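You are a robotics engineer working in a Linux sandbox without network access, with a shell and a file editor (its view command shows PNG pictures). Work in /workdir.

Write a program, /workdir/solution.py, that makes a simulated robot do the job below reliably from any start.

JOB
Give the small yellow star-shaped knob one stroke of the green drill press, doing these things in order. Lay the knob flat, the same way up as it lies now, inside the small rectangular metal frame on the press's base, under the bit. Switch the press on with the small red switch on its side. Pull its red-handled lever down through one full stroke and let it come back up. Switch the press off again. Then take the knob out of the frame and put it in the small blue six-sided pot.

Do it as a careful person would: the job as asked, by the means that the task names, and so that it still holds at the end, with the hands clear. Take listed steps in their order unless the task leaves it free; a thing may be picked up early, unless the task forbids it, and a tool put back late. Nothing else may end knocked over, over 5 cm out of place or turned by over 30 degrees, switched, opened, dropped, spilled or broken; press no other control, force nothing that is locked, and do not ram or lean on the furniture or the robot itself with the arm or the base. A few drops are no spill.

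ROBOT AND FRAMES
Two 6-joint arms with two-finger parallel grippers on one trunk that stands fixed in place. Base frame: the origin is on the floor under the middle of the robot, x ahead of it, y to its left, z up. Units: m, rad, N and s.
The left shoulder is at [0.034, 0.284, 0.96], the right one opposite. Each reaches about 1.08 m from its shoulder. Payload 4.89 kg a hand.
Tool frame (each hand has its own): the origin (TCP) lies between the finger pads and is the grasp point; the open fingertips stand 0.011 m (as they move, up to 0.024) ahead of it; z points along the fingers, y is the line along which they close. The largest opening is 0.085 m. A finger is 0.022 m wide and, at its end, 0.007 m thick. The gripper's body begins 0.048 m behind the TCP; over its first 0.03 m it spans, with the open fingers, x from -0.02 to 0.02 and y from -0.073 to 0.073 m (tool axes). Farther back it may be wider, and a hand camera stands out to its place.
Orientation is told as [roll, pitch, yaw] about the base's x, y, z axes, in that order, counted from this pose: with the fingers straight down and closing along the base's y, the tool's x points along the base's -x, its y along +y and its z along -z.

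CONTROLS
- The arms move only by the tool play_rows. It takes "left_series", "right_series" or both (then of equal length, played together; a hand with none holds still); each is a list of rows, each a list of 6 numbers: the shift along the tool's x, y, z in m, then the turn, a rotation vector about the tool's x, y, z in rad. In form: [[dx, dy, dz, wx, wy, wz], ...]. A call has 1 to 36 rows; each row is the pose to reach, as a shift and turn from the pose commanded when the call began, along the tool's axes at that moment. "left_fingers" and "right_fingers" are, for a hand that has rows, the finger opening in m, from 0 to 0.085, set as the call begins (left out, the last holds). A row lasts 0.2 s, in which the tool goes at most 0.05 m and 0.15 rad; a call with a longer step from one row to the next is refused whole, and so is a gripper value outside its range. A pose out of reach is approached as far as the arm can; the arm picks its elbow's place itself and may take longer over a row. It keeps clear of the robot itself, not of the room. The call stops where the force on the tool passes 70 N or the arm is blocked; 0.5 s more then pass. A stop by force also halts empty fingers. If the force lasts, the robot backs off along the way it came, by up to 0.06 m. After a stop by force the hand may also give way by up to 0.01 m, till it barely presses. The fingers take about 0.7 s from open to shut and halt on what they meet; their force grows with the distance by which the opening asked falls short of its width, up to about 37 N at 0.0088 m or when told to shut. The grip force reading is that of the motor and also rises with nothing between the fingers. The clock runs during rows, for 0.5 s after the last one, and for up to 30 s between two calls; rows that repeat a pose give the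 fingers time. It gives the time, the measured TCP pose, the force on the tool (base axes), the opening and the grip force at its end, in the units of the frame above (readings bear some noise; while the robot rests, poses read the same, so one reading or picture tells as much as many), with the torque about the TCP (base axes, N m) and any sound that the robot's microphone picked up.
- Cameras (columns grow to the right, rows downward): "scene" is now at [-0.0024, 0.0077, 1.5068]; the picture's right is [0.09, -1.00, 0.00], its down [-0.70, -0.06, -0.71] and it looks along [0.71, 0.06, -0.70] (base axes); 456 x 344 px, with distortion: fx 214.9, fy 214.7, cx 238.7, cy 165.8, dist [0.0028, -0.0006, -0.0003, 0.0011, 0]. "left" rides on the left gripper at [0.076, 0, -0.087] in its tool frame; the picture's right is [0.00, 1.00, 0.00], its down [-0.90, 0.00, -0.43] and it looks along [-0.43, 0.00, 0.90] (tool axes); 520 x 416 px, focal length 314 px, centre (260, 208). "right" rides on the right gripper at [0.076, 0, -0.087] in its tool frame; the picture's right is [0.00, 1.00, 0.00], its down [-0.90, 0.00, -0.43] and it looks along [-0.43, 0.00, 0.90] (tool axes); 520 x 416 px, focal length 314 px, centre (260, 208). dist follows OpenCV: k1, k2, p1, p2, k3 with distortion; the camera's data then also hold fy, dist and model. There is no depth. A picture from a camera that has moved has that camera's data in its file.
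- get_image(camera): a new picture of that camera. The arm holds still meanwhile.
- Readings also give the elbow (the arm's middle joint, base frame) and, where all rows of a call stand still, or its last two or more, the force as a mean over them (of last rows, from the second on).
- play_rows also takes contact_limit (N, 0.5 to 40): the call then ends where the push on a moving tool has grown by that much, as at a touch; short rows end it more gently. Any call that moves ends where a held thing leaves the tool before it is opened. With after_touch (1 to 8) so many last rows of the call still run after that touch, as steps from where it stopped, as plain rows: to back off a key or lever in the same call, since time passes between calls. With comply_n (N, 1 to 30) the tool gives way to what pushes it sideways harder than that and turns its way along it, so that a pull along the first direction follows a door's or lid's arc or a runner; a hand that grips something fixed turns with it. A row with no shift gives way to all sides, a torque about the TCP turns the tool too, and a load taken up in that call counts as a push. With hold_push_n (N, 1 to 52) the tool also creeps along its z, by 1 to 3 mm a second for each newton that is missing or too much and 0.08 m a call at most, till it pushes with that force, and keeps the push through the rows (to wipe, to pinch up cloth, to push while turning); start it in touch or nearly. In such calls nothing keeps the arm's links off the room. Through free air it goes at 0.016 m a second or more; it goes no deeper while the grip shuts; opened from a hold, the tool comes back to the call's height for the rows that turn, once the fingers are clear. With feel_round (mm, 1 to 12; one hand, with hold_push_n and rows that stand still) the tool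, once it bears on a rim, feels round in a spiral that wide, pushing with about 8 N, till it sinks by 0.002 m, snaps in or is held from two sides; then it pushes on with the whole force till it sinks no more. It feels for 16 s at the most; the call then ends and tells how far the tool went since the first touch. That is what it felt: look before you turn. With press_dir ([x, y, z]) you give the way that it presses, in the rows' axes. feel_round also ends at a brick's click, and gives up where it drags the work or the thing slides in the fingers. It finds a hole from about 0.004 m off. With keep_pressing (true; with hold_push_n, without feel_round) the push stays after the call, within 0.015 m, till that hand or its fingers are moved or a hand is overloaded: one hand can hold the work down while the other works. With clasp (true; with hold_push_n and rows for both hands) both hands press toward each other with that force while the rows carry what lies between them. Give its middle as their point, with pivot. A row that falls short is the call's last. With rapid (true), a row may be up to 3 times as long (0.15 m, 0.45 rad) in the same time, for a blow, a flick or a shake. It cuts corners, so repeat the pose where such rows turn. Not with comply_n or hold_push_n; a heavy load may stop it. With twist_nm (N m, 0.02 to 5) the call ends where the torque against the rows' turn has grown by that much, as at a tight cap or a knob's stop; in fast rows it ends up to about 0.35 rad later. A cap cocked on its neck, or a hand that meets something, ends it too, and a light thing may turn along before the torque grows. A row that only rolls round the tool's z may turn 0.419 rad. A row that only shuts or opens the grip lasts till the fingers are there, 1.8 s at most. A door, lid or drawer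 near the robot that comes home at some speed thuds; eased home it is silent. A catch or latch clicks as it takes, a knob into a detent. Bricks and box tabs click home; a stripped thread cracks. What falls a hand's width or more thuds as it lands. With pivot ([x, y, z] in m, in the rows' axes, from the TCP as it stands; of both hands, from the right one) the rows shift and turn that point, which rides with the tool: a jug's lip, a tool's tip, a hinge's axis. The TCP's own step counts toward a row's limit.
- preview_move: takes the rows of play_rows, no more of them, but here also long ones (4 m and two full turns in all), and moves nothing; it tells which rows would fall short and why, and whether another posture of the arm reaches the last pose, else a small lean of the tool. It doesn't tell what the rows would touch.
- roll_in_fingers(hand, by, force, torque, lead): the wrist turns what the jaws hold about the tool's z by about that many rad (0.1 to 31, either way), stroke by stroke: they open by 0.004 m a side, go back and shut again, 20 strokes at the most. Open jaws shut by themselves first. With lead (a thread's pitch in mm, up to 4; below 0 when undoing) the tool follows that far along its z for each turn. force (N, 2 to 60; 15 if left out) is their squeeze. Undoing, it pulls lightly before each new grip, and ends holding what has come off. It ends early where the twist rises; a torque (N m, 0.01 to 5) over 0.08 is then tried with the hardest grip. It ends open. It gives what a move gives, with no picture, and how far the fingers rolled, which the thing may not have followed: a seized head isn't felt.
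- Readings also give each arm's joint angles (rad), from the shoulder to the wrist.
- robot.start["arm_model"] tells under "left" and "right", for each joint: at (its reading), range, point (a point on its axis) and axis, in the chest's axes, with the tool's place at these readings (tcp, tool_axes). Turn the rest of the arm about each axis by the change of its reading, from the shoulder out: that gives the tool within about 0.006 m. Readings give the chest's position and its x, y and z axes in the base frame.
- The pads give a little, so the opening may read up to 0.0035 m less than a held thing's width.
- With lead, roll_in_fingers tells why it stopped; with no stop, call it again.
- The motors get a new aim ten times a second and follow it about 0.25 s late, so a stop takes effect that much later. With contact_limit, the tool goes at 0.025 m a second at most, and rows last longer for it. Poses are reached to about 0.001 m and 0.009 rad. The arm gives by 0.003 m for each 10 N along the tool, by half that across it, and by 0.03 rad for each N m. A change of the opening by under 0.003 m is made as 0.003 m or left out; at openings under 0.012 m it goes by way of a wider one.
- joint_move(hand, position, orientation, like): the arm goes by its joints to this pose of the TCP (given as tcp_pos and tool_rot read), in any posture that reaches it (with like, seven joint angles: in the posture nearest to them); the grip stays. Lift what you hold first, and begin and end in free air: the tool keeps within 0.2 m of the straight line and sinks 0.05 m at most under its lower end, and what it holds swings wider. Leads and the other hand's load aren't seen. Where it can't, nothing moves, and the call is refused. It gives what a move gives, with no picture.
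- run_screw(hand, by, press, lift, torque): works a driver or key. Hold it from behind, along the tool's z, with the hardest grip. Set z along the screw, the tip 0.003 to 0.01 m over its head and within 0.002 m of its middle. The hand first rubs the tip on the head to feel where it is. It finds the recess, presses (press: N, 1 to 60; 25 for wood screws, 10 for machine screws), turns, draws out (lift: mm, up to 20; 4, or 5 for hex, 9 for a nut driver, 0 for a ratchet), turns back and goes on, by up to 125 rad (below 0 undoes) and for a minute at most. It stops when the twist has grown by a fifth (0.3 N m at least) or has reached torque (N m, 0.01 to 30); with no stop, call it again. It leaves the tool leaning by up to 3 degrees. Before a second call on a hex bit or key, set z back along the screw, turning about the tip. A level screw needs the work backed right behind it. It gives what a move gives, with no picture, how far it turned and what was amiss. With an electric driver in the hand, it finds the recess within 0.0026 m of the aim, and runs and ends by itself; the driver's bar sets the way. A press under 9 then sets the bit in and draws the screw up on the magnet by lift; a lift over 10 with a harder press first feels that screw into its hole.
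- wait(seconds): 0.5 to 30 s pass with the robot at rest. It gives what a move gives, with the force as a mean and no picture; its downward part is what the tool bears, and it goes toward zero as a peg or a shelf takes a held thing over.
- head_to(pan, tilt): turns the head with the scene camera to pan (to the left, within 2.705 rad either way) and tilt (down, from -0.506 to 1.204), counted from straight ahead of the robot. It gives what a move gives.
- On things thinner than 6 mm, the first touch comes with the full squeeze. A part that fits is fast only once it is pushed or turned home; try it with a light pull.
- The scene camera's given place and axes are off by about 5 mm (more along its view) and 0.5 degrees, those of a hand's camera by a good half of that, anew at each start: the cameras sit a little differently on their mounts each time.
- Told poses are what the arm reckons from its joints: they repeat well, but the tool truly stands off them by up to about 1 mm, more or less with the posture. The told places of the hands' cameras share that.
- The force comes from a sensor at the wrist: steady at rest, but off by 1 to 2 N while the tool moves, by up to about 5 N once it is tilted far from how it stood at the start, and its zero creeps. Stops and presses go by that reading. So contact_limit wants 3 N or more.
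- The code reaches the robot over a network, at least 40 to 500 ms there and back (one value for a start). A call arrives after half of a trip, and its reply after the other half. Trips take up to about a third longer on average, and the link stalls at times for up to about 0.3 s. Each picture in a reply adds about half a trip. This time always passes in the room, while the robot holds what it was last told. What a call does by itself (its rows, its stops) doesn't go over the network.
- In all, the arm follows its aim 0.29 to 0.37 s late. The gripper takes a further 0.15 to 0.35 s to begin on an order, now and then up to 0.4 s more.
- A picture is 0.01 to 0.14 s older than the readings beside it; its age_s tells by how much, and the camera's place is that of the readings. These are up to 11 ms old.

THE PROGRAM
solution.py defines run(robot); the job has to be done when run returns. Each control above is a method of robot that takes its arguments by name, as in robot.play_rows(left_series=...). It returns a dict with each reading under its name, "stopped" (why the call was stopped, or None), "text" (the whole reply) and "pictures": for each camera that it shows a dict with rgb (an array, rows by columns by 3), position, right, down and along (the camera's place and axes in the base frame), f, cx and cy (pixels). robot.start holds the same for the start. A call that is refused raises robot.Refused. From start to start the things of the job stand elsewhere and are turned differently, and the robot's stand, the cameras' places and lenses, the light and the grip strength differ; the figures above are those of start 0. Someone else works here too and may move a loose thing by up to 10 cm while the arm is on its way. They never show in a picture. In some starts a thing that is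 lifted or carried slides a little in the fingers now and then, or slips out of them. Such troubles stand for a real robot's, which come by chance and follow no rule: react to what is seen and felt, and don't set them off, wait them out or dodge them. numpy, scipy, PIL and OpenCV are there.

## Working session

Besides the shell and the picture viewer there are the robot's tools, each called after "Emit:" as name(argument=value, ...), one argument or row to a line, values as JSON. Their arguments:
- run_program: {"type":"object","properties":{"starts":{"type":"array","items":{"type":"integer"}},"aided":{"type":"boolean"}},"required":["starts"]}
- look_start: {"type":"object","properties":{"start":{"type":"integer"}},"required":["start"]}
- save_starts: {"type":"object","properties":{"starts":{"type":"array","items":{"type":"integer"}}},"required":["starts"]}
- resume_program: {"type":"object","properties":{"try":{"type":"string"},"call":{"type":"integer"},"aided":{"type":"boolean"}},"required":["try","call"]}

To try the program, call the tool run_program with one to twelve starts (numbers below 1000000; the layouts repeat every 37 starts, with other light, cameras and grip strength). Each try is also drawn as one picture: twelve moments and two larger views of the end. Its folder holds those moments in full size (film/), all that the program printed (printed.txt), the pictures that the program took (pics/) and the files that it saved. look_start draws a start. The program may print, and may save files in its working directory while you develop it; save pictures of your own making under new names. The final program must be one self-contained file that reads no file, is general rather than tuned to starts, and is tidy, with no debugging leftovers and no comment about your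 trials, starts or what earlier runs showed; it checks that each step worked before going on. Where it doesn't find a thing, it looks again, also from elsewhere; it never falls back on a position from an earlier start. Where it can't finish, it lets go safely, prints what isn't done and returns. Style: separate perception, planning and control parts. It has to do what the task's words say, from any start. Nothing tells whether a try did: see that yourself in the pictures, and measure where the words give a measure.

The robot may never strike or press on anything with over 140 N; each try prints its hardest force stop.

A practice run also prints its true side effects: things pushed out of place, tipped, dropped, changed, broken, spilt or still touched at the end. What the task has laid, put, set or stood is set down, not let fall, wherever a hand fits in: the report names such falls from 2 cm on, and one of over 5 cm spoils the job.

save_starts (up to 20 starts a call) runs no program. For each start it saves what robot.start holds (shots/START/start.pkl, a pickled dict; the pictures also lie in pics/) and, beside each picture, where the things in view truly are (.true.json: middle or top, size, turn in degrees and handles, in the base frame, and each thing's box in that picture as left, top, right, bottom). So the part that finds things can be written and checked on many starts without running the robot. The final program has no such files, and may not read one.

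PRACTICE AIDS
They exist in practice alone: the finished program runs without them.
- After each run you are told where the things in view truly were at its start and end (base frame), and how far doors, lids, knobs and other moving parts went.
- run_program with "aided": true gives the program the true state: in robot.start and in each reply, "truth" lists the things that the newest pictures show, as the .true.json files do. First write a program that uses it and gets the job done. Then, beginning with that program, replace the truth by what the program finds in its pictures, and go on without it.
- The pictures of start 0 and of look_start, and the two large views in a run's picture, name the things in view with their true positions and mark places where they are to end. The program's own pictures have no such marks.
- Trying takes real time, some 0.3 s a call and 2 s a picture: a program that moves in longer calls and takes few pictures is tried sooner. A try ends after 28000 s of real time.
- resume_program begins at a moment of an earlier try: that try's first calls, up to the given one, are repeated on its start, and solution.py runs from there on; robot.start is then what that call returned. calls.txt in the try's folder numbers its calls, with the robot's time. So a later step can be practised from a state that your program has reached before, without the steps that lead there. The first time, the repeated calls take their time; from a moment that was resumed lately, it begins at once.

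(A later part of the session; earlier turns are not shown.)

```bash
cd /workdir; ls; ls runs | tail -30; wc -l src/*.py solution.py
```

```text
dev
pics
runs
shots
solution.py
src
start0
009_start35
010_start0
010_start35
011_start0
011_start1
011_start2
011_start3
011_start35
011_start5
012_start3
013_start16
013_start17
013_start18
013_start19
013_start21
013_start27
013_start28
013_start4
013_start6
013_start8
014_start118
014_start119
014_start120
014_start121
014_start122
014_start124
014_start125
014_start127
014_start131
014_start133
   169 src/a_head.py
   129 src/b_shapes.py
   424 src/c_percept.py
    76 src/d_kin.py
   214 src/e_plan.py
   285 src/f_moves.py
   213 src/g_control.py
   327 src/h_job.py
  1965 solution.py
  3802 total
```

```bash
cd /workdir; cat runs/014_start119/log.txt | cut -c1-260 | head -150
```

```text
[  0.0 v1] STEP lay the knob in the frame
[  9.2 v2] survey 1 mount [-0.   0.6 -0.9 -1.5 -0.3 -0.2] press [ 0.5341 -0.0304  0.76  ] -0.11 
[ 12.9 v3] survey 2 mount [ 0.2  0.7  0.3 -2.8  0.1 -0.2] press [ 0.5348 -0.0301  0.76  ] -0.02 
[ 18.4 v4] survey 3 mount [-0.4  1.2  0.5 -1.1  2.4  1.3] press [ 0.5349 -0.03    0.76  ] 0.04 
[ 20.7 v5] survey 4 mount [-0.4  1.   0.5 -1.9  1.9  2.8] press [ 0.5348 -0.0301  0.76  ] 0.01 
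[ 25.4 v6] seen knob 0.95 [  55.2 -148.1  -19.5] 19.2
[ 25.4 v6] pick right 0.1748 0.2446
[ 28.6 v7] still there knob 0.9788 0.0001 1.0
[ 39.5 v8] in hand 0.6956 [ 0.0027  0.0003  0.0004 -0.0073  0.4076  0.0115]
[ 39.5 v8] FAIL right 0 [0.763 0.574 2.159 3.227 2.131 0.787] [0.7617 0.5741 2.1582 3.2277 2.1314 0.7863] [[-0.0075  0.0545]]
PRINT Setback: there is no free way for the right arm.
[ 42.7 v9] in hand 0.6839 [-0.004   0.0004 -0.0022  0.0089 -0.3331 -0.0358]
[ 44.5 v10] in hand 0.5977 [-0.0021  0.0027  0.0015  0.0082 -0.1447 -0.0587]
[ 47.7 v11] in hand 0.3485 [-0.0024  0.0076  0.0056  0.0074 -0.2468 -0.1663]
[ 61.1 v12] seen knob 0.95 [ -25.4 -157.3  -19.7] 4.3
[ 61.1 v12] pick right 0.2097 0.2446
[ 64.4 v13] still there knob 0.967 0.0 1.0
[ 75.3 v14] in hand 0.6626 [ 0.0025  0.0008  0.002  -0.0055  0.3694 -0.0583]
[ 75.3 v14] FAIL right 0 [0.764 0.578 2.147 3.21  2.136 0.796] [0.7646 0.5783 2.1454 3.2082 2.1377 0.7966] [[-0.0057  0.054 ]]
PRINT Setback: there is no free way for the right arm.
[ 78.8 v15] in hand 0.7897 [-0.0022 -0.0002 -0.0025 -0.0008 -0.2846  0.04  ]
[ 80.4 v16] in hand 0.7569 [-0.0003 -0.0007  0.0001 -0.0054 -0.0283  0.0043]
[ 93.1 v17] seen knob 0.96 [ -29.  -158.7  -19.5] 0.5
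[ 93.1 v17] pick right 0.2097 0.2446
[ 96.3 v18] still there knob 0.9713 0.0003 1.0
[107.2 v19] in hand 0.7023 [ 0.003   0.001   0.0018 -0.0065  0.2989  0.0204]
[111.8 v20] in hand 0.7046 [-0.0025  0.0004 -0.0033  0.0035 -0.2657 -0.0374]
[116.0 v21] in hand 0.5285 [0.0022 0.0008 0.0012 0.0032 0.0705 0.0078]
[123.6 v21] landed 0 [0.0008 0.0009 0.0055]
[128.0 v21] landed 0.0015 [0.0005 0.0022 0.0059]
[133.5 v21] landed -0.0015 [ 0.0011 -0.0004  0.0007]
[137.5 v21] at wall [-0.0001 -0.0007  0.0019]
[145.9 v22] seen knob 0.93 [-10.9  -1.4   0.5] 8.8
[145.9 v22] STEP switch the press on
[160.9 v23] switch -0.003
[166.7 v23] switch sliding -7.3996 0.019
[169.0 v23] switch end 0.0056 -5.0996 0.0187
[172.4 v24] switch 0.011
[172.4 v24] STEP pull the lever
[195.5 v25]    reply left stopped in row 33 (left hand): touch ['heard: thud, thud'] gap 0.0360
[195.5 v25] lever 78.0 [-5.5  0.1  3.3] 0.036
[203.4 v27] STEP switch the press off
[210.6 v28] switch 0.0108
[216.4 v28] switch sliding -8.0004 0.0187
[218.9 v28] switch end 0.0058 -5.8002 0.0187
[222.3 v29] switch -0.0028
[222.3 v29] STEP put the knob in the pot
[236.9 v30] seen pot 0.99 [-109.5   17.   -20.1] 26.0
[236.9 v30] warm 45 0 2.8603 14.1648
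[241.3 v31] seen knob 0.90 [-11.1  -0.8   0.7] 7.3
[243.5 v32] still there knob 0.6839 0.0012 1.0
[254.2 v33] in hand 0.8389 [ 0.0004 -0.0007 -0.0003 -0.0011  0.0161  0.0018]
[254.2 v33] still there pot 0.9169 0.0018 1.0
[260.0 v33] in pot [-0.0001 -0.0002  0.0003]
[269.6 v34] seen pot 0.99 [-110.    17.3  -20.1] 26.8
[269.6 v34] warm 45 45 43.8994 10.4187
[269.6 v34] STEP move the hands clear
PRINT The job is done.
```

```bash
cd /workdir; cat src/a_head.py src/b_shapes.py
```

```text
"""One stroke of the drill press on the star knob, then the knob into the pot.

The file has five parts: geometry and the shapes of the things, perception,
planning, control, and the job itself. Poses are 4 x 4 matrices in the robot's
base frame unless a name says otherwise. The press's own frame has its origin
on the base plate in the middle of the metal frame, x toward the column, y to
the switch's side and z up.
"""
import collections
import contextlib
import itertools

import cv2
import numpy as np
from scipy.ndimage import map_coordinates
from scipy.optimize import least_squares, minimize
from scipy.spatial.transform import Rotation

# =============================================================================
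# Geometry
# =============================================================================

X, Y, Z = np.eye(3)
FINGERS_DOWN = np.diag([-1.0, 1.0, -1.0])
rad = np.radians


class Setback(Exception):
    """Something went otherwise than planned; the step may be tried again."""


class Unfinished(Exception):
    """A step of the job could not be done."""


def unit(vector):
    vector = np.asarray(vector, float)
    return vector / np.linalg.norm(vector, axis=-1, keepdims=True)


def wrap(angle, period=2 * np.pi):
    return (angle + period / 2) % period - period / 2


def turn(axis, angle):
    """Rotation matrix about an axis; a stack of them for an array of angles."""
    return Rotation.from_rotvec(np.multiply.outer(angle, axis)).as_matrix()


def pose(position=(0, 0, 0), rotation=np.eye(3)):
    matrix = np.eye(4)
    matrix[:3, :3] = rotation
    matrix[:3, 3] = position
    return matrix


def nudge(change):
    """The pose of a shift and a rotation vector, given as six numbers."""
    return pose(change[:3], Rotation.from_rotvec(change[3:]).as_matrix())


def inverse(frame):
    return pose(-frame[:3, :3].T @ frame[:3, 3], frame[:3, :3].T)


def offset(start, end):
    """Shift and rotation vector from one pose to another, in the first one's axes."""
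    step = inverse(start) @ end
    return np.r_[step[:3, 3], Rotation.from_matrix(step[:3, :3]).as_rotvec()]


def to_outer(frame, points):
    return np.asarray(points) @ frame[:3, :3].T + frame[:3, 3]


def to_inner(frame, points):
    return (np.asarray(points) - frame[:3, 3]) @ frame[:3, :3]


def placed(frames, spheres):
    """Spheres (x, y, z, radius) of a frame in the outer one; a set for each of a stack of frames."""
    centres = spheres[:, :3] @ np.swapaxes(frames[..., :3, :3], -1, -2) + frames[..., None, :3, 3]
    return np.concatenate([centres, np.broadcast_to(spheres[:, 3:], centres[..., :1].shape)], -1)


def level_pose(x, y, z, angle):
    return pose((x, y, z), turn(Z, angle))


def shifted(frame, shift):
    return pose(frame[:3, 3] + shift, frame[:3, :3])


def heading(frame):
    return np.arctan2(frame[1, 0], frame[0, 0])


def apart(first, second):
    """How far apart two poses are, seen from above."""
    return np.linalg.norm(first[:2, 3] - second[:2, 3])


def interpolate(poses, step, angle_step):
    """Poses along straight lines through the given ones, no farther apart than the steps."""
    path = [poses[0]]
    for start, end in zip(poses[:-1], poses[1:]):
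        change = offset(start, end)
        size = max(np.linalg.norm(change[:3]) / step, np.linalg.norm(change[3:]) / angle_step)
        count = max(1, int(np.ceil(size)))
        parts = np.outer(np.arange(1, count + 1) / count, change)
        steps = np.tile(np.eye(4), (count, 1, 1))
        steps[:, :3, 3] = parts[:, :3]
        steps[:, :3, :3] = Rotation.from_rotvec(parts[:, 3:]).as_matrix()
        path.extend(start @ steps)


class Box:
    def __init__(self, low, high):
        self.middle = (np.array(high) + low) / 2
        self.half = (np.array(high) - low) / 2

    def distance(self, points):
        over = np.abs(points - self.middle) - self.half
        return np.linalg.norm(np.maximum(over, 0), axis=-1) + np.minimum(over.max(-1), 0)

    def corners(self):
        """Points that span the box as it is made, with rounded edges."""
        inset = 0.45 * self.half.min() * (1 - np.eye(3))
        signs = np.array(list(itertools.product((-1, 1), repeat=3)))
        return (self.middle + signs[:, None] * (self.half - inset)).reshape(-1, 3)


class Cylinder:
    def __init__(self, start, end, radius):
        span = np.array(end, float) - start
        self.middle = start + span / 2
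        self.axis = unit(span)
        self.half = np.linalg.norm(span) / 2
        self.radius = radius

    def distance(self, points):
        relative = points - self.middle
        along = relative @ self.axis
        radial = np.sqrt(np.maximum((relative ** 2).sum(-1) - along ** 2, 0)) - self.radius
        return extruded(radial, np.abs(along) - self.half)

    def corners(self):
        side = unit(np.cross(self.axis, Y + 0.1 * X))
        ring = self.radius * turn(self.axis, np.arange(12) * np.pi / 6) @ side
        return np.vstack([self.middle + end * self.half * self.axis + ring for end in (-1, 1)])


class Wall:
    """Everything behind a plane whose normal points into the room."""

    def __init__(self, point, normal):
        self.point = np.array(point)
        self.normal = unit(normal)

    def distance(self, points):
        return (points - self.point) @ self.normal


def extruded(across, along):
    """Signed distance to a prism, from the distances to its outline and to its ends."""
    outside = np.hypot(np.maximum(across, 0), np.maximum(along, 0))
    return outside + np.minimum(np.maximum(across, along), 0)



# =============================================================================
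# Shapes of the things (m)
# =============================================================================

PLATE_HEIGHT, PLATE_THICKNESS = 0.76, 0.02
FRAME_INSIDE = np.array([0.031, 0.021])
FRAME_WALL = 0.005
WINDOW_MIDDLE, WINDOW_HALF = np.array([-0.0524, 0, 0.0005]), np.array([0.0082, 0.0272])
BIT_RADIUS = 0.002
LEVER_PIVOT = np.array([0.045, -0.05, 0.175])
LEVER_REST, LEVER_STROKE = rad(30), rad(78)
HANDLE_SPAN, HANDLE_RADIUS = (0.15, 0.21), 0.013
SWITCH_OFF = np.array([0.082, 0.039, 0.175])
SWITCH_HALF = np.array([0.0035, 0.007, 0.006])
SWITCH_TRAVEL = 0.014

PRESS_GREEN = {
    "plate": Box((-0.073, -0.072, -PLATE_THICKNESS), (0.128, 0.072, 0.0)),
    "quill guide": Box((-0.018, -0.018, 0.15), (0.026, 0.018, 0.19)),
    "gear case": Box((0.026, -0.032, 0.145), (0.118, 0.032, 0.205)),
    "motor": Cylinder((0.08, 0, 0.205), (0.08, 0, 0.3), 0.035),
    "hood": Box((-0.033, -0.033, 0.296), (0.13, 0.033, 0.345)),
}
PRESS_METAL = {
    "column": Cylinder((0.093, 0, 0), (0.093, 0, 0.15), 0.016),
    "bit": Cylinder((0, 0, 0.064), (0, 0, 0.088), BIT_RADIUS),
    "chuck": Cylinder((0, 0, 0.087), (0, 0, 0.113), 0.011),
    "quill": Cylinder((0, 0, 0.113), (0, 0, 0.3), 0.0125),
    "lever hub": Cylinder(LEVER_PIVOT - 0.011 * Y, LEVER_PIVOT + 0.02 * Y, 0.013),
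}


def lever_frame(angle):
    """The lever in the press's frame, pulled by an angle: z along it, x against the pull."""
    return pose(LEVER_PIVOT, turn(Y, -LEVER_REST - angle))


def lever_part(span, radius):
    return Cylinder(*to_outer(lever_frame(0.0), np.outer(span, Z)), radius)


ROD, HANDLE = lever_part((0, HANDLE_SPAN[0]), 0.006), lever_part(HANDLE_SPAN, HANDLE_RADIUS)


def polar(points):
    return np.hypot(points[..., 0], points[..., 1]), np.arctan2(points[..., 1], points[..., 0])


class Knob:
    """A five-pointed star with a hub on top. Its frame: under the star's middle, x along a point."""

    NAME, COLOUR, PERIOD = "knob", "yellow", 2 * np.pi / 5
    RADIUS, HEIGHT, MIDDLE, WIDTH = 0.0206, 0.024, 0.008, 0.033
    STAR_HEIGHT, HUB_RADIUS = 0.0115, 0.008

    @staticmethod
    def star_radius(angle):
        return 0.018 + 0.0026 * np.cos(5 * angle)

    @classmethod
    def distance(cls, points):
        radius, angle = polar(points)
        height = points[..., 2]
        star = extruded(radius - cls.star_radius(angle), np.maximum(-height, height - cls.STAR_HEIGHT))
        return np.minimum(star, extruded(radius - cls.HUB_RADIUS, np.maximum(-height, height - cls.HEIGHT)))

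    @classmethod
    def rim(cls):
        """Points round the star's lower edge."""
        angles = np.arange(60) * np.pi / 30
        return turn(Z, angles)[:, :, 0] * cls.star_radius(angles)[:, None]

    @classmethod
    def spheres(cls):
        radius = cls.STAR_HEIGHT / 2
        ring = [(*(unit(point) * (np.linalg.norm(point) - radius) + radius * Z), radius) for point in cls.rim()[::6]]
        return np.array(ring + [(0, 0, cls.HEIGHT - cls.HUB_RADIUS, cls.HUB_RADIUS)])


class Pot:
    """A six-sided pot that widens upward. Its frame: under its middle, x toward a corner."""

    NAME, COLOUR, PERIOD = "pot", "blue", np.pi / 3
    RADIUS, HEIGHT, MIDDLE, WIDTH = 0.036, 0.056, 0.03, 0.07
    FOOT, MOUTH, WALL, FLOOR = 0.0213, 0.0312, 0.002, 0.007

    @classmethod
    def beyond_wall(cls, points):
        radius, angle = polar(points)
        across = radius * np.cos(wrap(angle - cls.PERIOD / 2, cls.PERIOD))
        return across - cls.FOOT - (cls.MOUTH - cls.FOOT) * np.clip(points[..., 2] / cls.HEIGHT, 0, 1)

    @classmethod
    def distance(cls, points):
        height = points[..., 2]
        return extruded(cls.beyond_wall(points), np.maximum(-height, height - cls.HEIGHT))

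    @classmethod
    def wall_distance(cls, points):
        across = np.abs(cls.beyond_wall(points) + cls.WALL / 2) - cls.WALL / 2
        return extruded(across, points[..., 2] - cls.HEIGHT)


FINGER_HALF_WIDTH = 0.011
CAMERA_MOUNT = pose((0.076, 0, -0.087), turn(Y, -0.4445) @ turn(Z, np.pi / 2))


def fingertip(gap):
    """How far the fingertips stand ahead of the TCP at an opening."""
    return np.sqrt(0.0575 ** 2 - (gap / 2 - 0.0055) ** 2) - 0.033


def hand_spheres(gap, held=None):
    """Spheres (x, y, z, radius) in the tool's frame that cover the hand and a knob held at a pose in it."""
    tip, half = fingertip(gap), gap / 2
    finger = [(x, half + 0.0035, tip - back, 0.0045)
              for x in (-0.007, 0, 0.007) for back in (0.004, 0.012, 0.021, 0.032)]
    finger += [(0, half + 0.008, tip - back, 0.007) for back in (0.012, 0.023, 0.034)]
    finger += [(x, half + 0.01, tip - 0.048, 0.008) for x in (-0.012, 0.012)]
    finger += [(x, 0.6 * half + 0.012, tip - 0.062, 0.009) for x in (-0.011, 0.011)]
    finger += [(0, half + 0.022, tip - 0.053, 0.014), (0, half / 2 + 0.041, -0.05, 0.016),
               (0, 0.052 + 0.15 * half, -0.07, 0.017), (0, 0.022, -0.068, 0.022), (0, 0.025, -0.092, 0.021),
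               (-0.044, 0.008, -0.097, 0.013), (-0.044, 0.008, -0.115, 0.013)]
    body = [(0, 0, -0.068, 0.022), (0, 0, -0.122, 0.041), (0, 0, -0.15, 0.041),
            (0.054, 0, -0.12, 0.012), (0.081, 0, -0.102, 0.019)]
    spheres = np.array(finger + [(x, -y, z, r) for x, y, z, r in finger] + body)
    return spheres if held is None else np.vstack([placed(held, Knob.spheres()), spheres])
```

```bash
cd /workdir; cat src/c_percept.py
```

```text
# =============================================================================
# Perception
# =============================================================================

COLOURS = {
    "red": lambda r, g, b: r - 2.1 * np.maximum(g, b) - 4,
    "yellow": lambda r, g, b: np.minimum(0.48 * g - b, g - 0.52 * r) - 2,
    "blue": lambda r, g, b: np.minimum(b - 1.12 * g, b - 1.2 * r) - 3,
}


class View:
    """A picture with its camera. A hand camera's view also keeps the tool's pose and opening."""

    def __init__(self, picture, side=None, tool=None, gap=None):
        self.rgb = picture["rgb"].astype(np.float32)
        self.smooth = cv2.GaussianBlur(self.rgb, (0, 0), 0.7).transpose(2, 0, 1)
        self.focal = picture["f"]
        self.centre = np.array([picture["cx"], picture["cy"]]) - 0.5
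        axes = np.array([picture["right"], picture["down"], picture["along"]]).T
        self.camera = pose(picture["position"], Rotation.from_matrix(axes).as_matrix())
        self.side, self.tool, self.gap = side, tool, gap

    def project(self, points, frame=np.eye(4)):
        seen = to_outer(inverse(self.camera) @ frame, points)
        return self.focal * seen[..., :2] / np.maximum(seen[..., 2:], 0.01) + self.centre

    def rays(self, pixels):
        flat = (np.asarray(pixels) - self.centre) / self.focal
        return unit(np.concatenate([flat, np.ones_like(flat[..., :1])], -1)) @ self.camera[:3, :3].T

    def on_plane(self, pixel, point, normal=Z):
        ray, origin = self.rays(pixel), self.camera[:3, 3]
        return origin + ray * ((point - origin) @ normal) / (ray @ normal)

    def pixel_size(self, point):
        return to_inner(self.camera, point)[2] / self.focal

    def inside(self, pixels, margin=0):
        size = np.array(self.rgb.shape[1::-1]) - 1
        return ((pixels >= margin) & (pixels <= size - margin)).all(-1)

    def past_the_fingers(self, pixels):
        """The pixels that the camera's own fingers don't cover."""
        if self.tool is None:
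            return pixels
        hand = hand_spheres(self.gap)
        fingers = placed(self.tool, hand[hand[:, 2] > -0.045])
        misses = np.linalg.norm(np.cross(self.rays(pixels)[:, None], fingers[:, :3] - self.camera[:3, 3]), axis=-1)
        return pixels[(misses > fingers[:, 3] + 0.001).all(1)]

    def colour(self, name):
        """A map that is above zero where the picture has the colour."""
        return COLOURS[name](*self.smooth)

    def blobs(self, name, least_area=6):
        """Middle, area and mask of each patch of a colour."""
        count, labels, stats, middles = cv2.connectedComponentsWithStats((self.colour(name) > 0).astype(np.uint8))
        areas = stats[:, cv2.CC_STAT_AREA]
        return [(middles[i], areas[i], labels == i) for i in range(1, count) if areas[i] >= least_area]


def sample(image, pixels, outside=0.0):
    return map_coordinates(image, [pixels[..., 1], pixels[..., 0]], order=1, cval=outside)


# ---- The press --------------------------------------------------------------

class PressFinder:
    """Finds the press to about a centimetre by its green outline and its red handle."""

    def __init__(self, view):
        self.view = view
        r, g, b = view.smooth
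        self.green = np.clip(np.minimum(g - r + 0.08 * (g + r), 1.2 * g - b) / (0.2 * (g + r) + 5), 0, 1)
        self.red = (view.colour("red") > 0).astype(np.float32)
        self.corners = [part.corners() for part in PRESS_GREEN.values()]

    def drawn(self, corner_sets, press):
        mask = np.zeros(self.green.shape, np.uint8)
        for corners in corner_sets:
            hull = cv2.convexHull(np.int32(16 * self.view.project(corners, press)))
            cv2.fillConvexPoly(mask, hull, 1, shift=4)
        return mask

    def likeness(self, press):
        body = self.drawn(self.corners, press)
        reach = int(np.clip(0.015 / self.view.pixel_size(press[:3, 3]), 2, 20))
        around = cv2.dilate(body, np.ones((2 * reach + 1,) * 2, np.uint8)) - body
        handle = self.drawn([HANDLE.corners()], press)
        return cv2.mean(self.green, body)[0] - cv2.mean(self.green, around)[0] + 0.2 * cv2.mean(self.red, handle)[0]

    def refine(self, press):
        def moved(change):
            return press @ level_pose(*change[:2], 0, 6 * change[2])

        simplex = np.vstack([np.zeros(3), 0.015 * np.eye(3)])
        best = minimize(lambda change: -self.likeness(moved(change)), np.zeros(3), method="Nelder-Mead",
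                        options={"initial_simplex": simplex, "xatol": 3e-4, "fatol": 1e-3})
        return -best.fun, moved(best.x)

    def search(self):
        """The press's pose, or None."""
        body = np.vstack([(corners[::3] + corners.mean(0)) / 2 for corners in self.corners])
        bench = [(x, y, -PLATE_THICKNESS) for x in (-0.11, -0.03, 0.05) for y in (-0.11, 0.11)]
        places = np.array(list(itertools.product(np.arange(0.2, 1.2, 0.015), np.arange(-0.9, 0.9, 0.015),
                                                 [PLATE_HEIGHT])))
        guesses = []
        for angle in rad(np.arange(-105, 106, 15)):
            def share(image, points):
                return sample(image, self.view.project(places[:, None] + points @ turn(Z, angle).T)).mean(1)

            scores = share(self.green, body) - share(self.green, bench) + 0.3 * share(self.red, [HANDLE.middle])
            guesses.append((scores.max(), level_pose(*places[scores.argmax()], angle)))
        guesses.sort(key=lambda guess: -guess[0])
        score, press = max((self.refine(guess) for _, guess in guesses[:4]), key=lambda found: found[0])
        return press if score > 0.5 else None


def plate_marks():
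    """Stripes on the base plate, as rows: middle, direction across, half width, 1 if bright else -1."""
    long_half, short_half = FRAME_INSIDE + FRAME_WALL / 2
    rows = []
    for sign in (-1, 1):
        rows += [(x, sign * short_half, FRAME_WALL, *Y, FRAME_WALL / 2, 1) for x in np.linspace(-0.024, 0.024, 5)]
        rows += [(sign * long_half, y, FRAME_WALL, *X, FRAME_WALL / 2, 1) for y in (-0.012, 0, 0.012)]
        rows += [(*(WINDOW_MIDDLE + sign * y * Y), *X, WINDOW_HALF[0], -1) for y in (0.006, 0.018)]
        rows += [(*(WINDOW_MIDDLE + sign * 0.003 * X), *Y, WINDOW_HALF[1], -1)]
    return np.array(rows)


def stripe_middle(profile, half, flank):
    """Index of the middle of a bright stripe in a profile, or None."""
    kernel = np.r_[np.full(flank, -0.5 / flank), np.full(2 * half + 1, 1 / (2 * half + 1)), np.full(flank, -0.5 / flank)]
    response = np.convolve(profile, kernel, "valid")
    if response.max() < 10:
        return None
    middle = response.argmax() + half + flank
    level = np.median(profile[middle - half + 5:middle + half - 4])
    edges = []
    for sign in (-1, 1):
        steps = np.arange(half - 15, half + flank + 1)
        slope = profile[middle + sign * steps]
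        threshold = (level + slope[-flank:].min()) / 2
        falls = np.flatnonzero((slope[:-1] >= threshold) & (slope[1:] < threshold))
        if not len(falls):
            return None
        edges.append(middle + sign * steps[falls[-1]])
    return np.mean(edges)


def measure_marks(view, press, reach):
    """The marks that a view shows, and the pixel where each one's middle is seen."""
    step, flank = 1e-4, 25
    images = {1: view.rgb[..., ::2].min(-1), -1: -view.rgb[..., 1]}
    strange = np.maximum(view.colour("yellow"), view.colour("blue"))
    marks, pixels = [], []
    for mark in plate_marks():
        middle, across, half, sign = mark[:3], mark[3:6], mark[6], mark[7]
        span = reach + half + flank * step
        offsets = np.arange(-span, span, step)
        strip = middle + offsets[:, None, None] * across + np.outer(np.linspace(-0.003, 0.003, 7), np.cross(across, Z))
        strip = view.project(strip, press)
        if not view.inside(strip).all() or (sample(strange, strip) > 0).mean() > 0.1:
            continue
        found = stripe_middle(sample(images[sign], strip).mean(1), round(half / step), flank)
        if found is not None:
            marks.append(mark)
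            pixels.append(view.project(middle + (found * step - span) * across, press))
    return np.reshape(marks, (-1, 8)), np.reshape(pixels, (-1, 2))


def mark_errors(view, press, marks, pixels):
    """How many pixels each seen mark lies across its stripe."""
    expected = view.project(marks[:, :3], press)
    along = unit(view.project(marks[:, :3] + 0.001 * np.cross(marks[:, 3:6], Z), press) - expected)
    return (pixels - expected)[:, 0] * along[:, 1] - (pixels - expected)[:, 1] * along[:, 0]


def softened(errors):
    """Errors, in their own spreads, with the pull of outliers bounded."""
    return errors / (1 + (errors / 2) ** 2) ** 0.35


class Survey:
    """The press's pose and the true mounts of the hand cameras, from views of the base plate."""

    MOUNT_SPREAD = np.repeat([0.003, 0.005], 3)
    POSTURE_SPREAD = np.repeat([0.0004, 0.0012], 3)
    PIXEL_SPREAD = 0.3

    def __init__(self, press):
        self.press = press
        self.mounts = {"left": np.zeros(6), "right": np.zeros(6)}
        self.views = []

    def place(self, view, posture=np.zeros(6)):
        view.camera = view.tool @ CAMERA_MOUNT @ nudge(self.mounts[view.side] + posture)
        return view

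    def add(self, view):
        """Take in a view. False if it shows too little of the marks."""
        own = self.fitted_alone(view)
        if own is None:
            return False
        self.views.append((view, *own))
        self.adjust()
        return True

    def fitted_alone(self, view, spread=np.array([0.004] * 3 + [0.01] * 3), reaches=(0.009, 0.004, 0.002)):
        """Move a view's camera till its marks fit; gives the marks and their pixels, or None."""
        posture = np.zeros(6)
        for reach in reaches:
            seen = measure_marks(self.place(view, posture), self.press, reach)
            if len(seen[0]) < 8:
                self.place(view)
                return None

            def errors(scaled):
                self.place(view, scaled * spread)
                return np.r_[softened(mark_errors(view, self.press, *seen) / (250 * reach * self.PIXEL_SPREAD)), scaled]

            posture = least_squares(errors, posture / spread).x * spread
        good = np.abs(mark_errors(self.place(view, posture), self.press, *seen)) < 1.0
        if good.sum() < max(8, 0.7 * len(good)):
            self.place(view)
            return None
        return seen[0][good], seen[1][good]

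    def adjust(self):
        before = level_pose(*self.press[:2, 3], PLATE_HEIGHT, heading(self.press))
        spreads = np.r_[0.02, 0.02, 0.0005, 0.1, np.tile(self.MOUNT_SPREAD, 2), np.tile(self.POSTURE_SPREAD, len(self.views))]

        def errors(scaled):
            values = scaled * spreads
            self.press = before @ level_pose(*values[:4])
            self.mounts = {"left": values[4:10], "right": values[10:16]}
            seen = [mark_errors(self.place(view, posture), self.press, marks, pixels)
                    for (view, marks, pixels), posture in zip(self.views, values[16:].reshape(-1, 6))]
            return np.r_[softened(np.concatenate(seen) / self.PIXEL_SPREAD), scaled]

        errors(least_squares(errors, np.zeros(len(spreads)), max_nfev=15).x)

    def anchored(self, view):
        """The view with its camera placed by the marks that it shows, if there are enough of them."""
        self.fitted_alone(view, 2 * self.POSTURE_SPREAD, (0.003, 0.002))
        return view


def switch_travel(view, press):
    """How far the switch's red slider stands from OFF, or None if it isn't seen."""
    travels = np.linspace(-0.01, SWITCH_TRAVEL + 0.01, 171)
    track = view.project(SWITCH_OFF - np.outer(travels, X), press)
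    pixel = view.pixel_size(to_outer(press, SWITCH_OFF))
    for middle, area, _ in view.blobs("red", 20):
        misses = np.linalg.norm(track - middle, axis=1) * pixel
        if misses.min() < 0.012 and 0.004 < np.sqrt(area) * pixel < 0.02:
            return travels[misses.argmin()]
    return None


def handle_seen(view, press, angle):
    """Whether the red handle is seen where it stands with the lever pulled by an angle."""
    pixels = view.project(np.outer(np.linspace(0.16, 0.205, 10), Z), press @ lever_frame(angle))
    return (sample(view.colour("red"), pixels) > 0).mean() >= 0.5


# ---- The knob and the pot ---------------------------------------------------

Sighting = collections.namedtuple("Sighting", "pose agreement")
GOOD_AGREEMENT = 0.68
STANDING_SPREAD = np.array([0.03, 0.03, 0.001, 1e-4, 1e-4, 1.0])
IN_HAND_SPREAD = np.array([0.002, 0.001, 0.004, 0.01, 0.12, 0.2])
BENCH_AREA = Box((-0.22, -0.45, -1), (0.27, 0.3, 1))


def agreement(sighting):
    return sighting.agreement


def outline(view, thing, press, mask, count=140):
    """Pixels along a patch's edge, where that is sharp and is the thing's own."""
    x, y, width, height = cv2.boundingRect(mask.astype(np.uint8))
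    patch = np.pad(mask[y:y + height, x:x + width].astype(np.float32), 3)
    fine = cv2.resize(cv2.GaussianBlur(patch, (0, 0), 0.6), None, fx=4, fy=4)
    edges = cv2.findContours(np.uint8(fine > 0.45 * fine.max()), cv2.RETR_EXTERNAL, cv2.CHAIN_APPROX_NONE)[0]
    edge = np.vstack(edges)[:, 0]
    pixels = (edge[::len(edge) // count + 1] + 0.5) / 4 - 3.5 + (x, y)
    sharpness = sample(np.hypot(*np.gradient(view.colour(thing.COLOUR))), pixels)
    own = view.inside(pixels, 2) & (sharpness > 0.35 * np.median(sharpness))
    if thing is not Knob:
        own &= sample(cv2.dilate(view.colour(Knob.COLOUR), np.ones((15, 15), np.uint8)), pixels) <= 0
    return view.past_the_fingers(off_the_frame(view, press, pixels[own]))


def off_the_frame(view, press, pixels):
    """The pixels that show neither the metal frame's top nor its walls, which mirror the knob."""
    origin, rays = to_inner(press, view.camera[:3, 3]), view.rays(pixels) @ press[:3, :3]
    hidden = np.zeros(len(pixels), bool)
    for height in np.linspace(0, FRAME_WALL, 6):
        points = origin + rays * ((height - origin[2]) / rays[:, 2:])
        beyond = (np.abs(points[:, :2]) - FRAME_INSIDE).max(1)
        hidden |= (beyond > -0.001) & (beyond < 0.002)
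    return pixels[~hidden]


def points_on_rays(view, thing, pixels, place):
    """For each pixel, close points along the stretch of its ray that passes a thing."""
    rays, origin = view.rays(pixels), view.camera[:3, 3]
    depths = rays @ (to_outer(place, thing.HEIGHT / 2 * Z) - origin)
    return origin + (depths[:, None] + np.linspace(-1.4, 1.4, 70) * thing.RADIUS)[..., None] * rays[:, None]


def fit_outline(view, thing, pixels, guess, spread, about):
    """The pose near a guess at which the rays through an outline just graze the thing.

    The spread tells how far it may shift along and turn about the axes of the given frame.
    """
    if len(pixels) < 20:
        return Sighting(guess, 0.0)
    points, pixel = points_on_rays(view, thing, pixels, guess), view.pixel_size(guess[:3, 3])

    def moved(scaled):
        return about @ nudge(scaled[:6] * spread) @ inverse(about) @ guess

    def misses(scaled):
        erosion = 0.5 * (1 + scaled[6]) * pixel
        return (thing.distance(to_inner(moved(scaled), points)).min(1) + erosion) / (0.0002 + 0.5 * pixel)

    best = least_squares(lambda scaled: np.r_[0.4 * softened(misses(scaled)), scaled], np.zeros(7),
                         x_scale="jac", max_nfev=30).x
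    return Sighting(moved(best), np.mean(np.exp(-0.5 * (misses(best) / 1.5) ** 2)))


def support_under(press, point):
    """Height of the base plate or of the bench, whichever lies under a point."""
    on_plate = PRESS_GREEN["plate"].distance(to_inner(press, point) * (1, 1, 0)) <= 0
    return press[2, 3] - (0 if on_plate else PLATE_THICKNESS)


def patches(view, thing, press):
    """Foot point and outline of each lone patch on the bench that has a thing's colour and size."""
    coloured = view.colour(thing.COLOUR) > 0
    for middle, area, mask in view.blobs(thing.COLOUR):
        height = support_under(press, view.on_plane(middle, press[:3, 3] + thing.MIDDLE * Z))
        point = view.on_plane(middle, (height + thing.MIDDLE) * Z)
        width = np.sqrt(4 * area / np.pi) * view.pixel_size(point)
        if BENCH_AREA.distance(to_inner(press, point)) > 0 or not 0.55 < width / thing.WIDTH < 1.45:
            continue
        around = cv2.dilate(mask.astype(np.uint8), np.ones((9, 9), np.uint8)) > mask
        if coloured[around].mean() < 0.08:
            yield point - thing.MIDDLE * Z, outline(view, thing, press, mask)


def find_standing(view, thing, press):
    """Sightings of a thing standing upright on the bench or on the press, the likeliest first."""
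    sightings = []
    for foot, pixels in patches(view, thing, press):
        guesses = [level_pose(*foot, part * thing.PERIOD) for part in (0, 1 / 3, 2 / 3)]
        fits = [fit_outline(view, thing, pixels, guess, STANDING_SPREAD, guess) for guess in guesses]
        sightings.append(max(fits, key=agreement))
    return sorted(sightings, key=agreement, reverse=True)


def patch_at(view, thing, place):
    """The mask of the patches of a thing's colour that lie where it should be seen."""
    middle = to_outer(place, thing.MIDDLE * Z)
    size = thing.WIDTH / view.pixel_size(middle)
    mask = np.zeros(view.rgb.shape[:2], bool)
    for centre, _, patch in view.blobs(thing.COLOUR, 0.02 * size ** 2):
        if np.linalg.norm(centre - view.project(middle)) < 0.7 * size:
            mask |= patch
    return mask


def still_there(view, thing, press, place):
    """Whether a thing is seen at a place. Partly hidden or in glare, its colour has to lie within its shape."""
    mask = patch_at(view, thing, place)
    if mask.sum() < 0.1 * (thing.WIDTH / view.pixel_size(place[:3, 3])) ** 2:
        return False
    seen = fit_outline(view, thing, outline(view, thing, press, mask), place, STANDING_SPREAD, place)
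    pixels = np.argwhere(mask)[::mask.sum() // 400 + 1, ::-1]
    within = thing.distance(to_inner(place, points_on_rays(view, thing, pixels, place))).min(1) < 0.002
    debug("still there", thing.NAME, seen.agreement, apart(seen.pose, place), within.mean())
    return apart(seen.pose, place) < 0.0045 if seen.agreement > GOOD_AGREEMENT else within.mean() > 0.93


def knob_in_hand(view, press, held):
    """The knob's pose in the tool's frame: as it was taken, unless the view shows that it has slid."""
    knob = view.tool @ held
    mask = patch_at(view, Knob, knob)
    if not mask.any():
        return held
    pixels = outline(view, Knob, press, mask)
    hub = pose(to_outer(knob, 0.8 * Knob.HEIGHT * Z),
               np.column_stack([np.cross(view.tool[:3, 1], knob[:3, 2]), view.tool[:3, 1], knob[:3, 2]]))

    def fitted(pitch, spin):
        moved = hub @ pose(rotation=turn(Y, pitch) @ turn(Z, spin))
        return fit_outline(view, Knob, pixels, moved @ inverse(hub) @ knob, IN_HAND_SPREAD, moved)

    seen = fitted(0.0, 0.0)
    if seen.agreement < 0.65:
        turns = itertools.product(rad([-40, -20, 0, 20, 40]), rad([-24, 0, 24]))
        best = max((fitted(*angles) for angles in turns), key=agreement)
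        seen = best if best.agreement > seen.agreement + 0.1 else seen
    change = offset(hub, seen.pose @ inverse(knob) @ hub)
    debug("in hand", seen.agreement, change)
    slid = seen.agreement > 0.5 and (np.abs(change[:5]) > (0.004, 0.003, 0.003, 0.1, 0.12)).any()
    return inverse(view.tool) @ seen.pose if slid else held


def knob_in_pot(view, pot):
    """Whether a view from above shows the knob's warm colour in the shade on the pot's floor."""
    level = Pot.FLOOR + Knob.STAR_HEIGHT
    points = np.vstack([part * Knob.rim()[::4] for part in (0.15, 0.4, 0.7)]) + level * Z
    camera = to_inner(pot, view.camera[:3, 3])
    at_mouth = points + (camera - points) * (Pot.HEIGHT - level) / (camera[2] - level)
    pixels = view.project(points[Pot.beyond_wall(at_mouth) < -2 * Pot.WALL], pot)
    red, _, blue = (sample(channel, pixels) for channel in view.smooth)
    debug("warm", len(pixels), np.sum(red > 1.3 * blue + 1), red.sum() / (len(red) + 0.1), blue.sum() / (len(red) + 0.1))
    return np.sum(red > 1.3 * blue + 1) > max(3, 0.4 * len(pixels))
```

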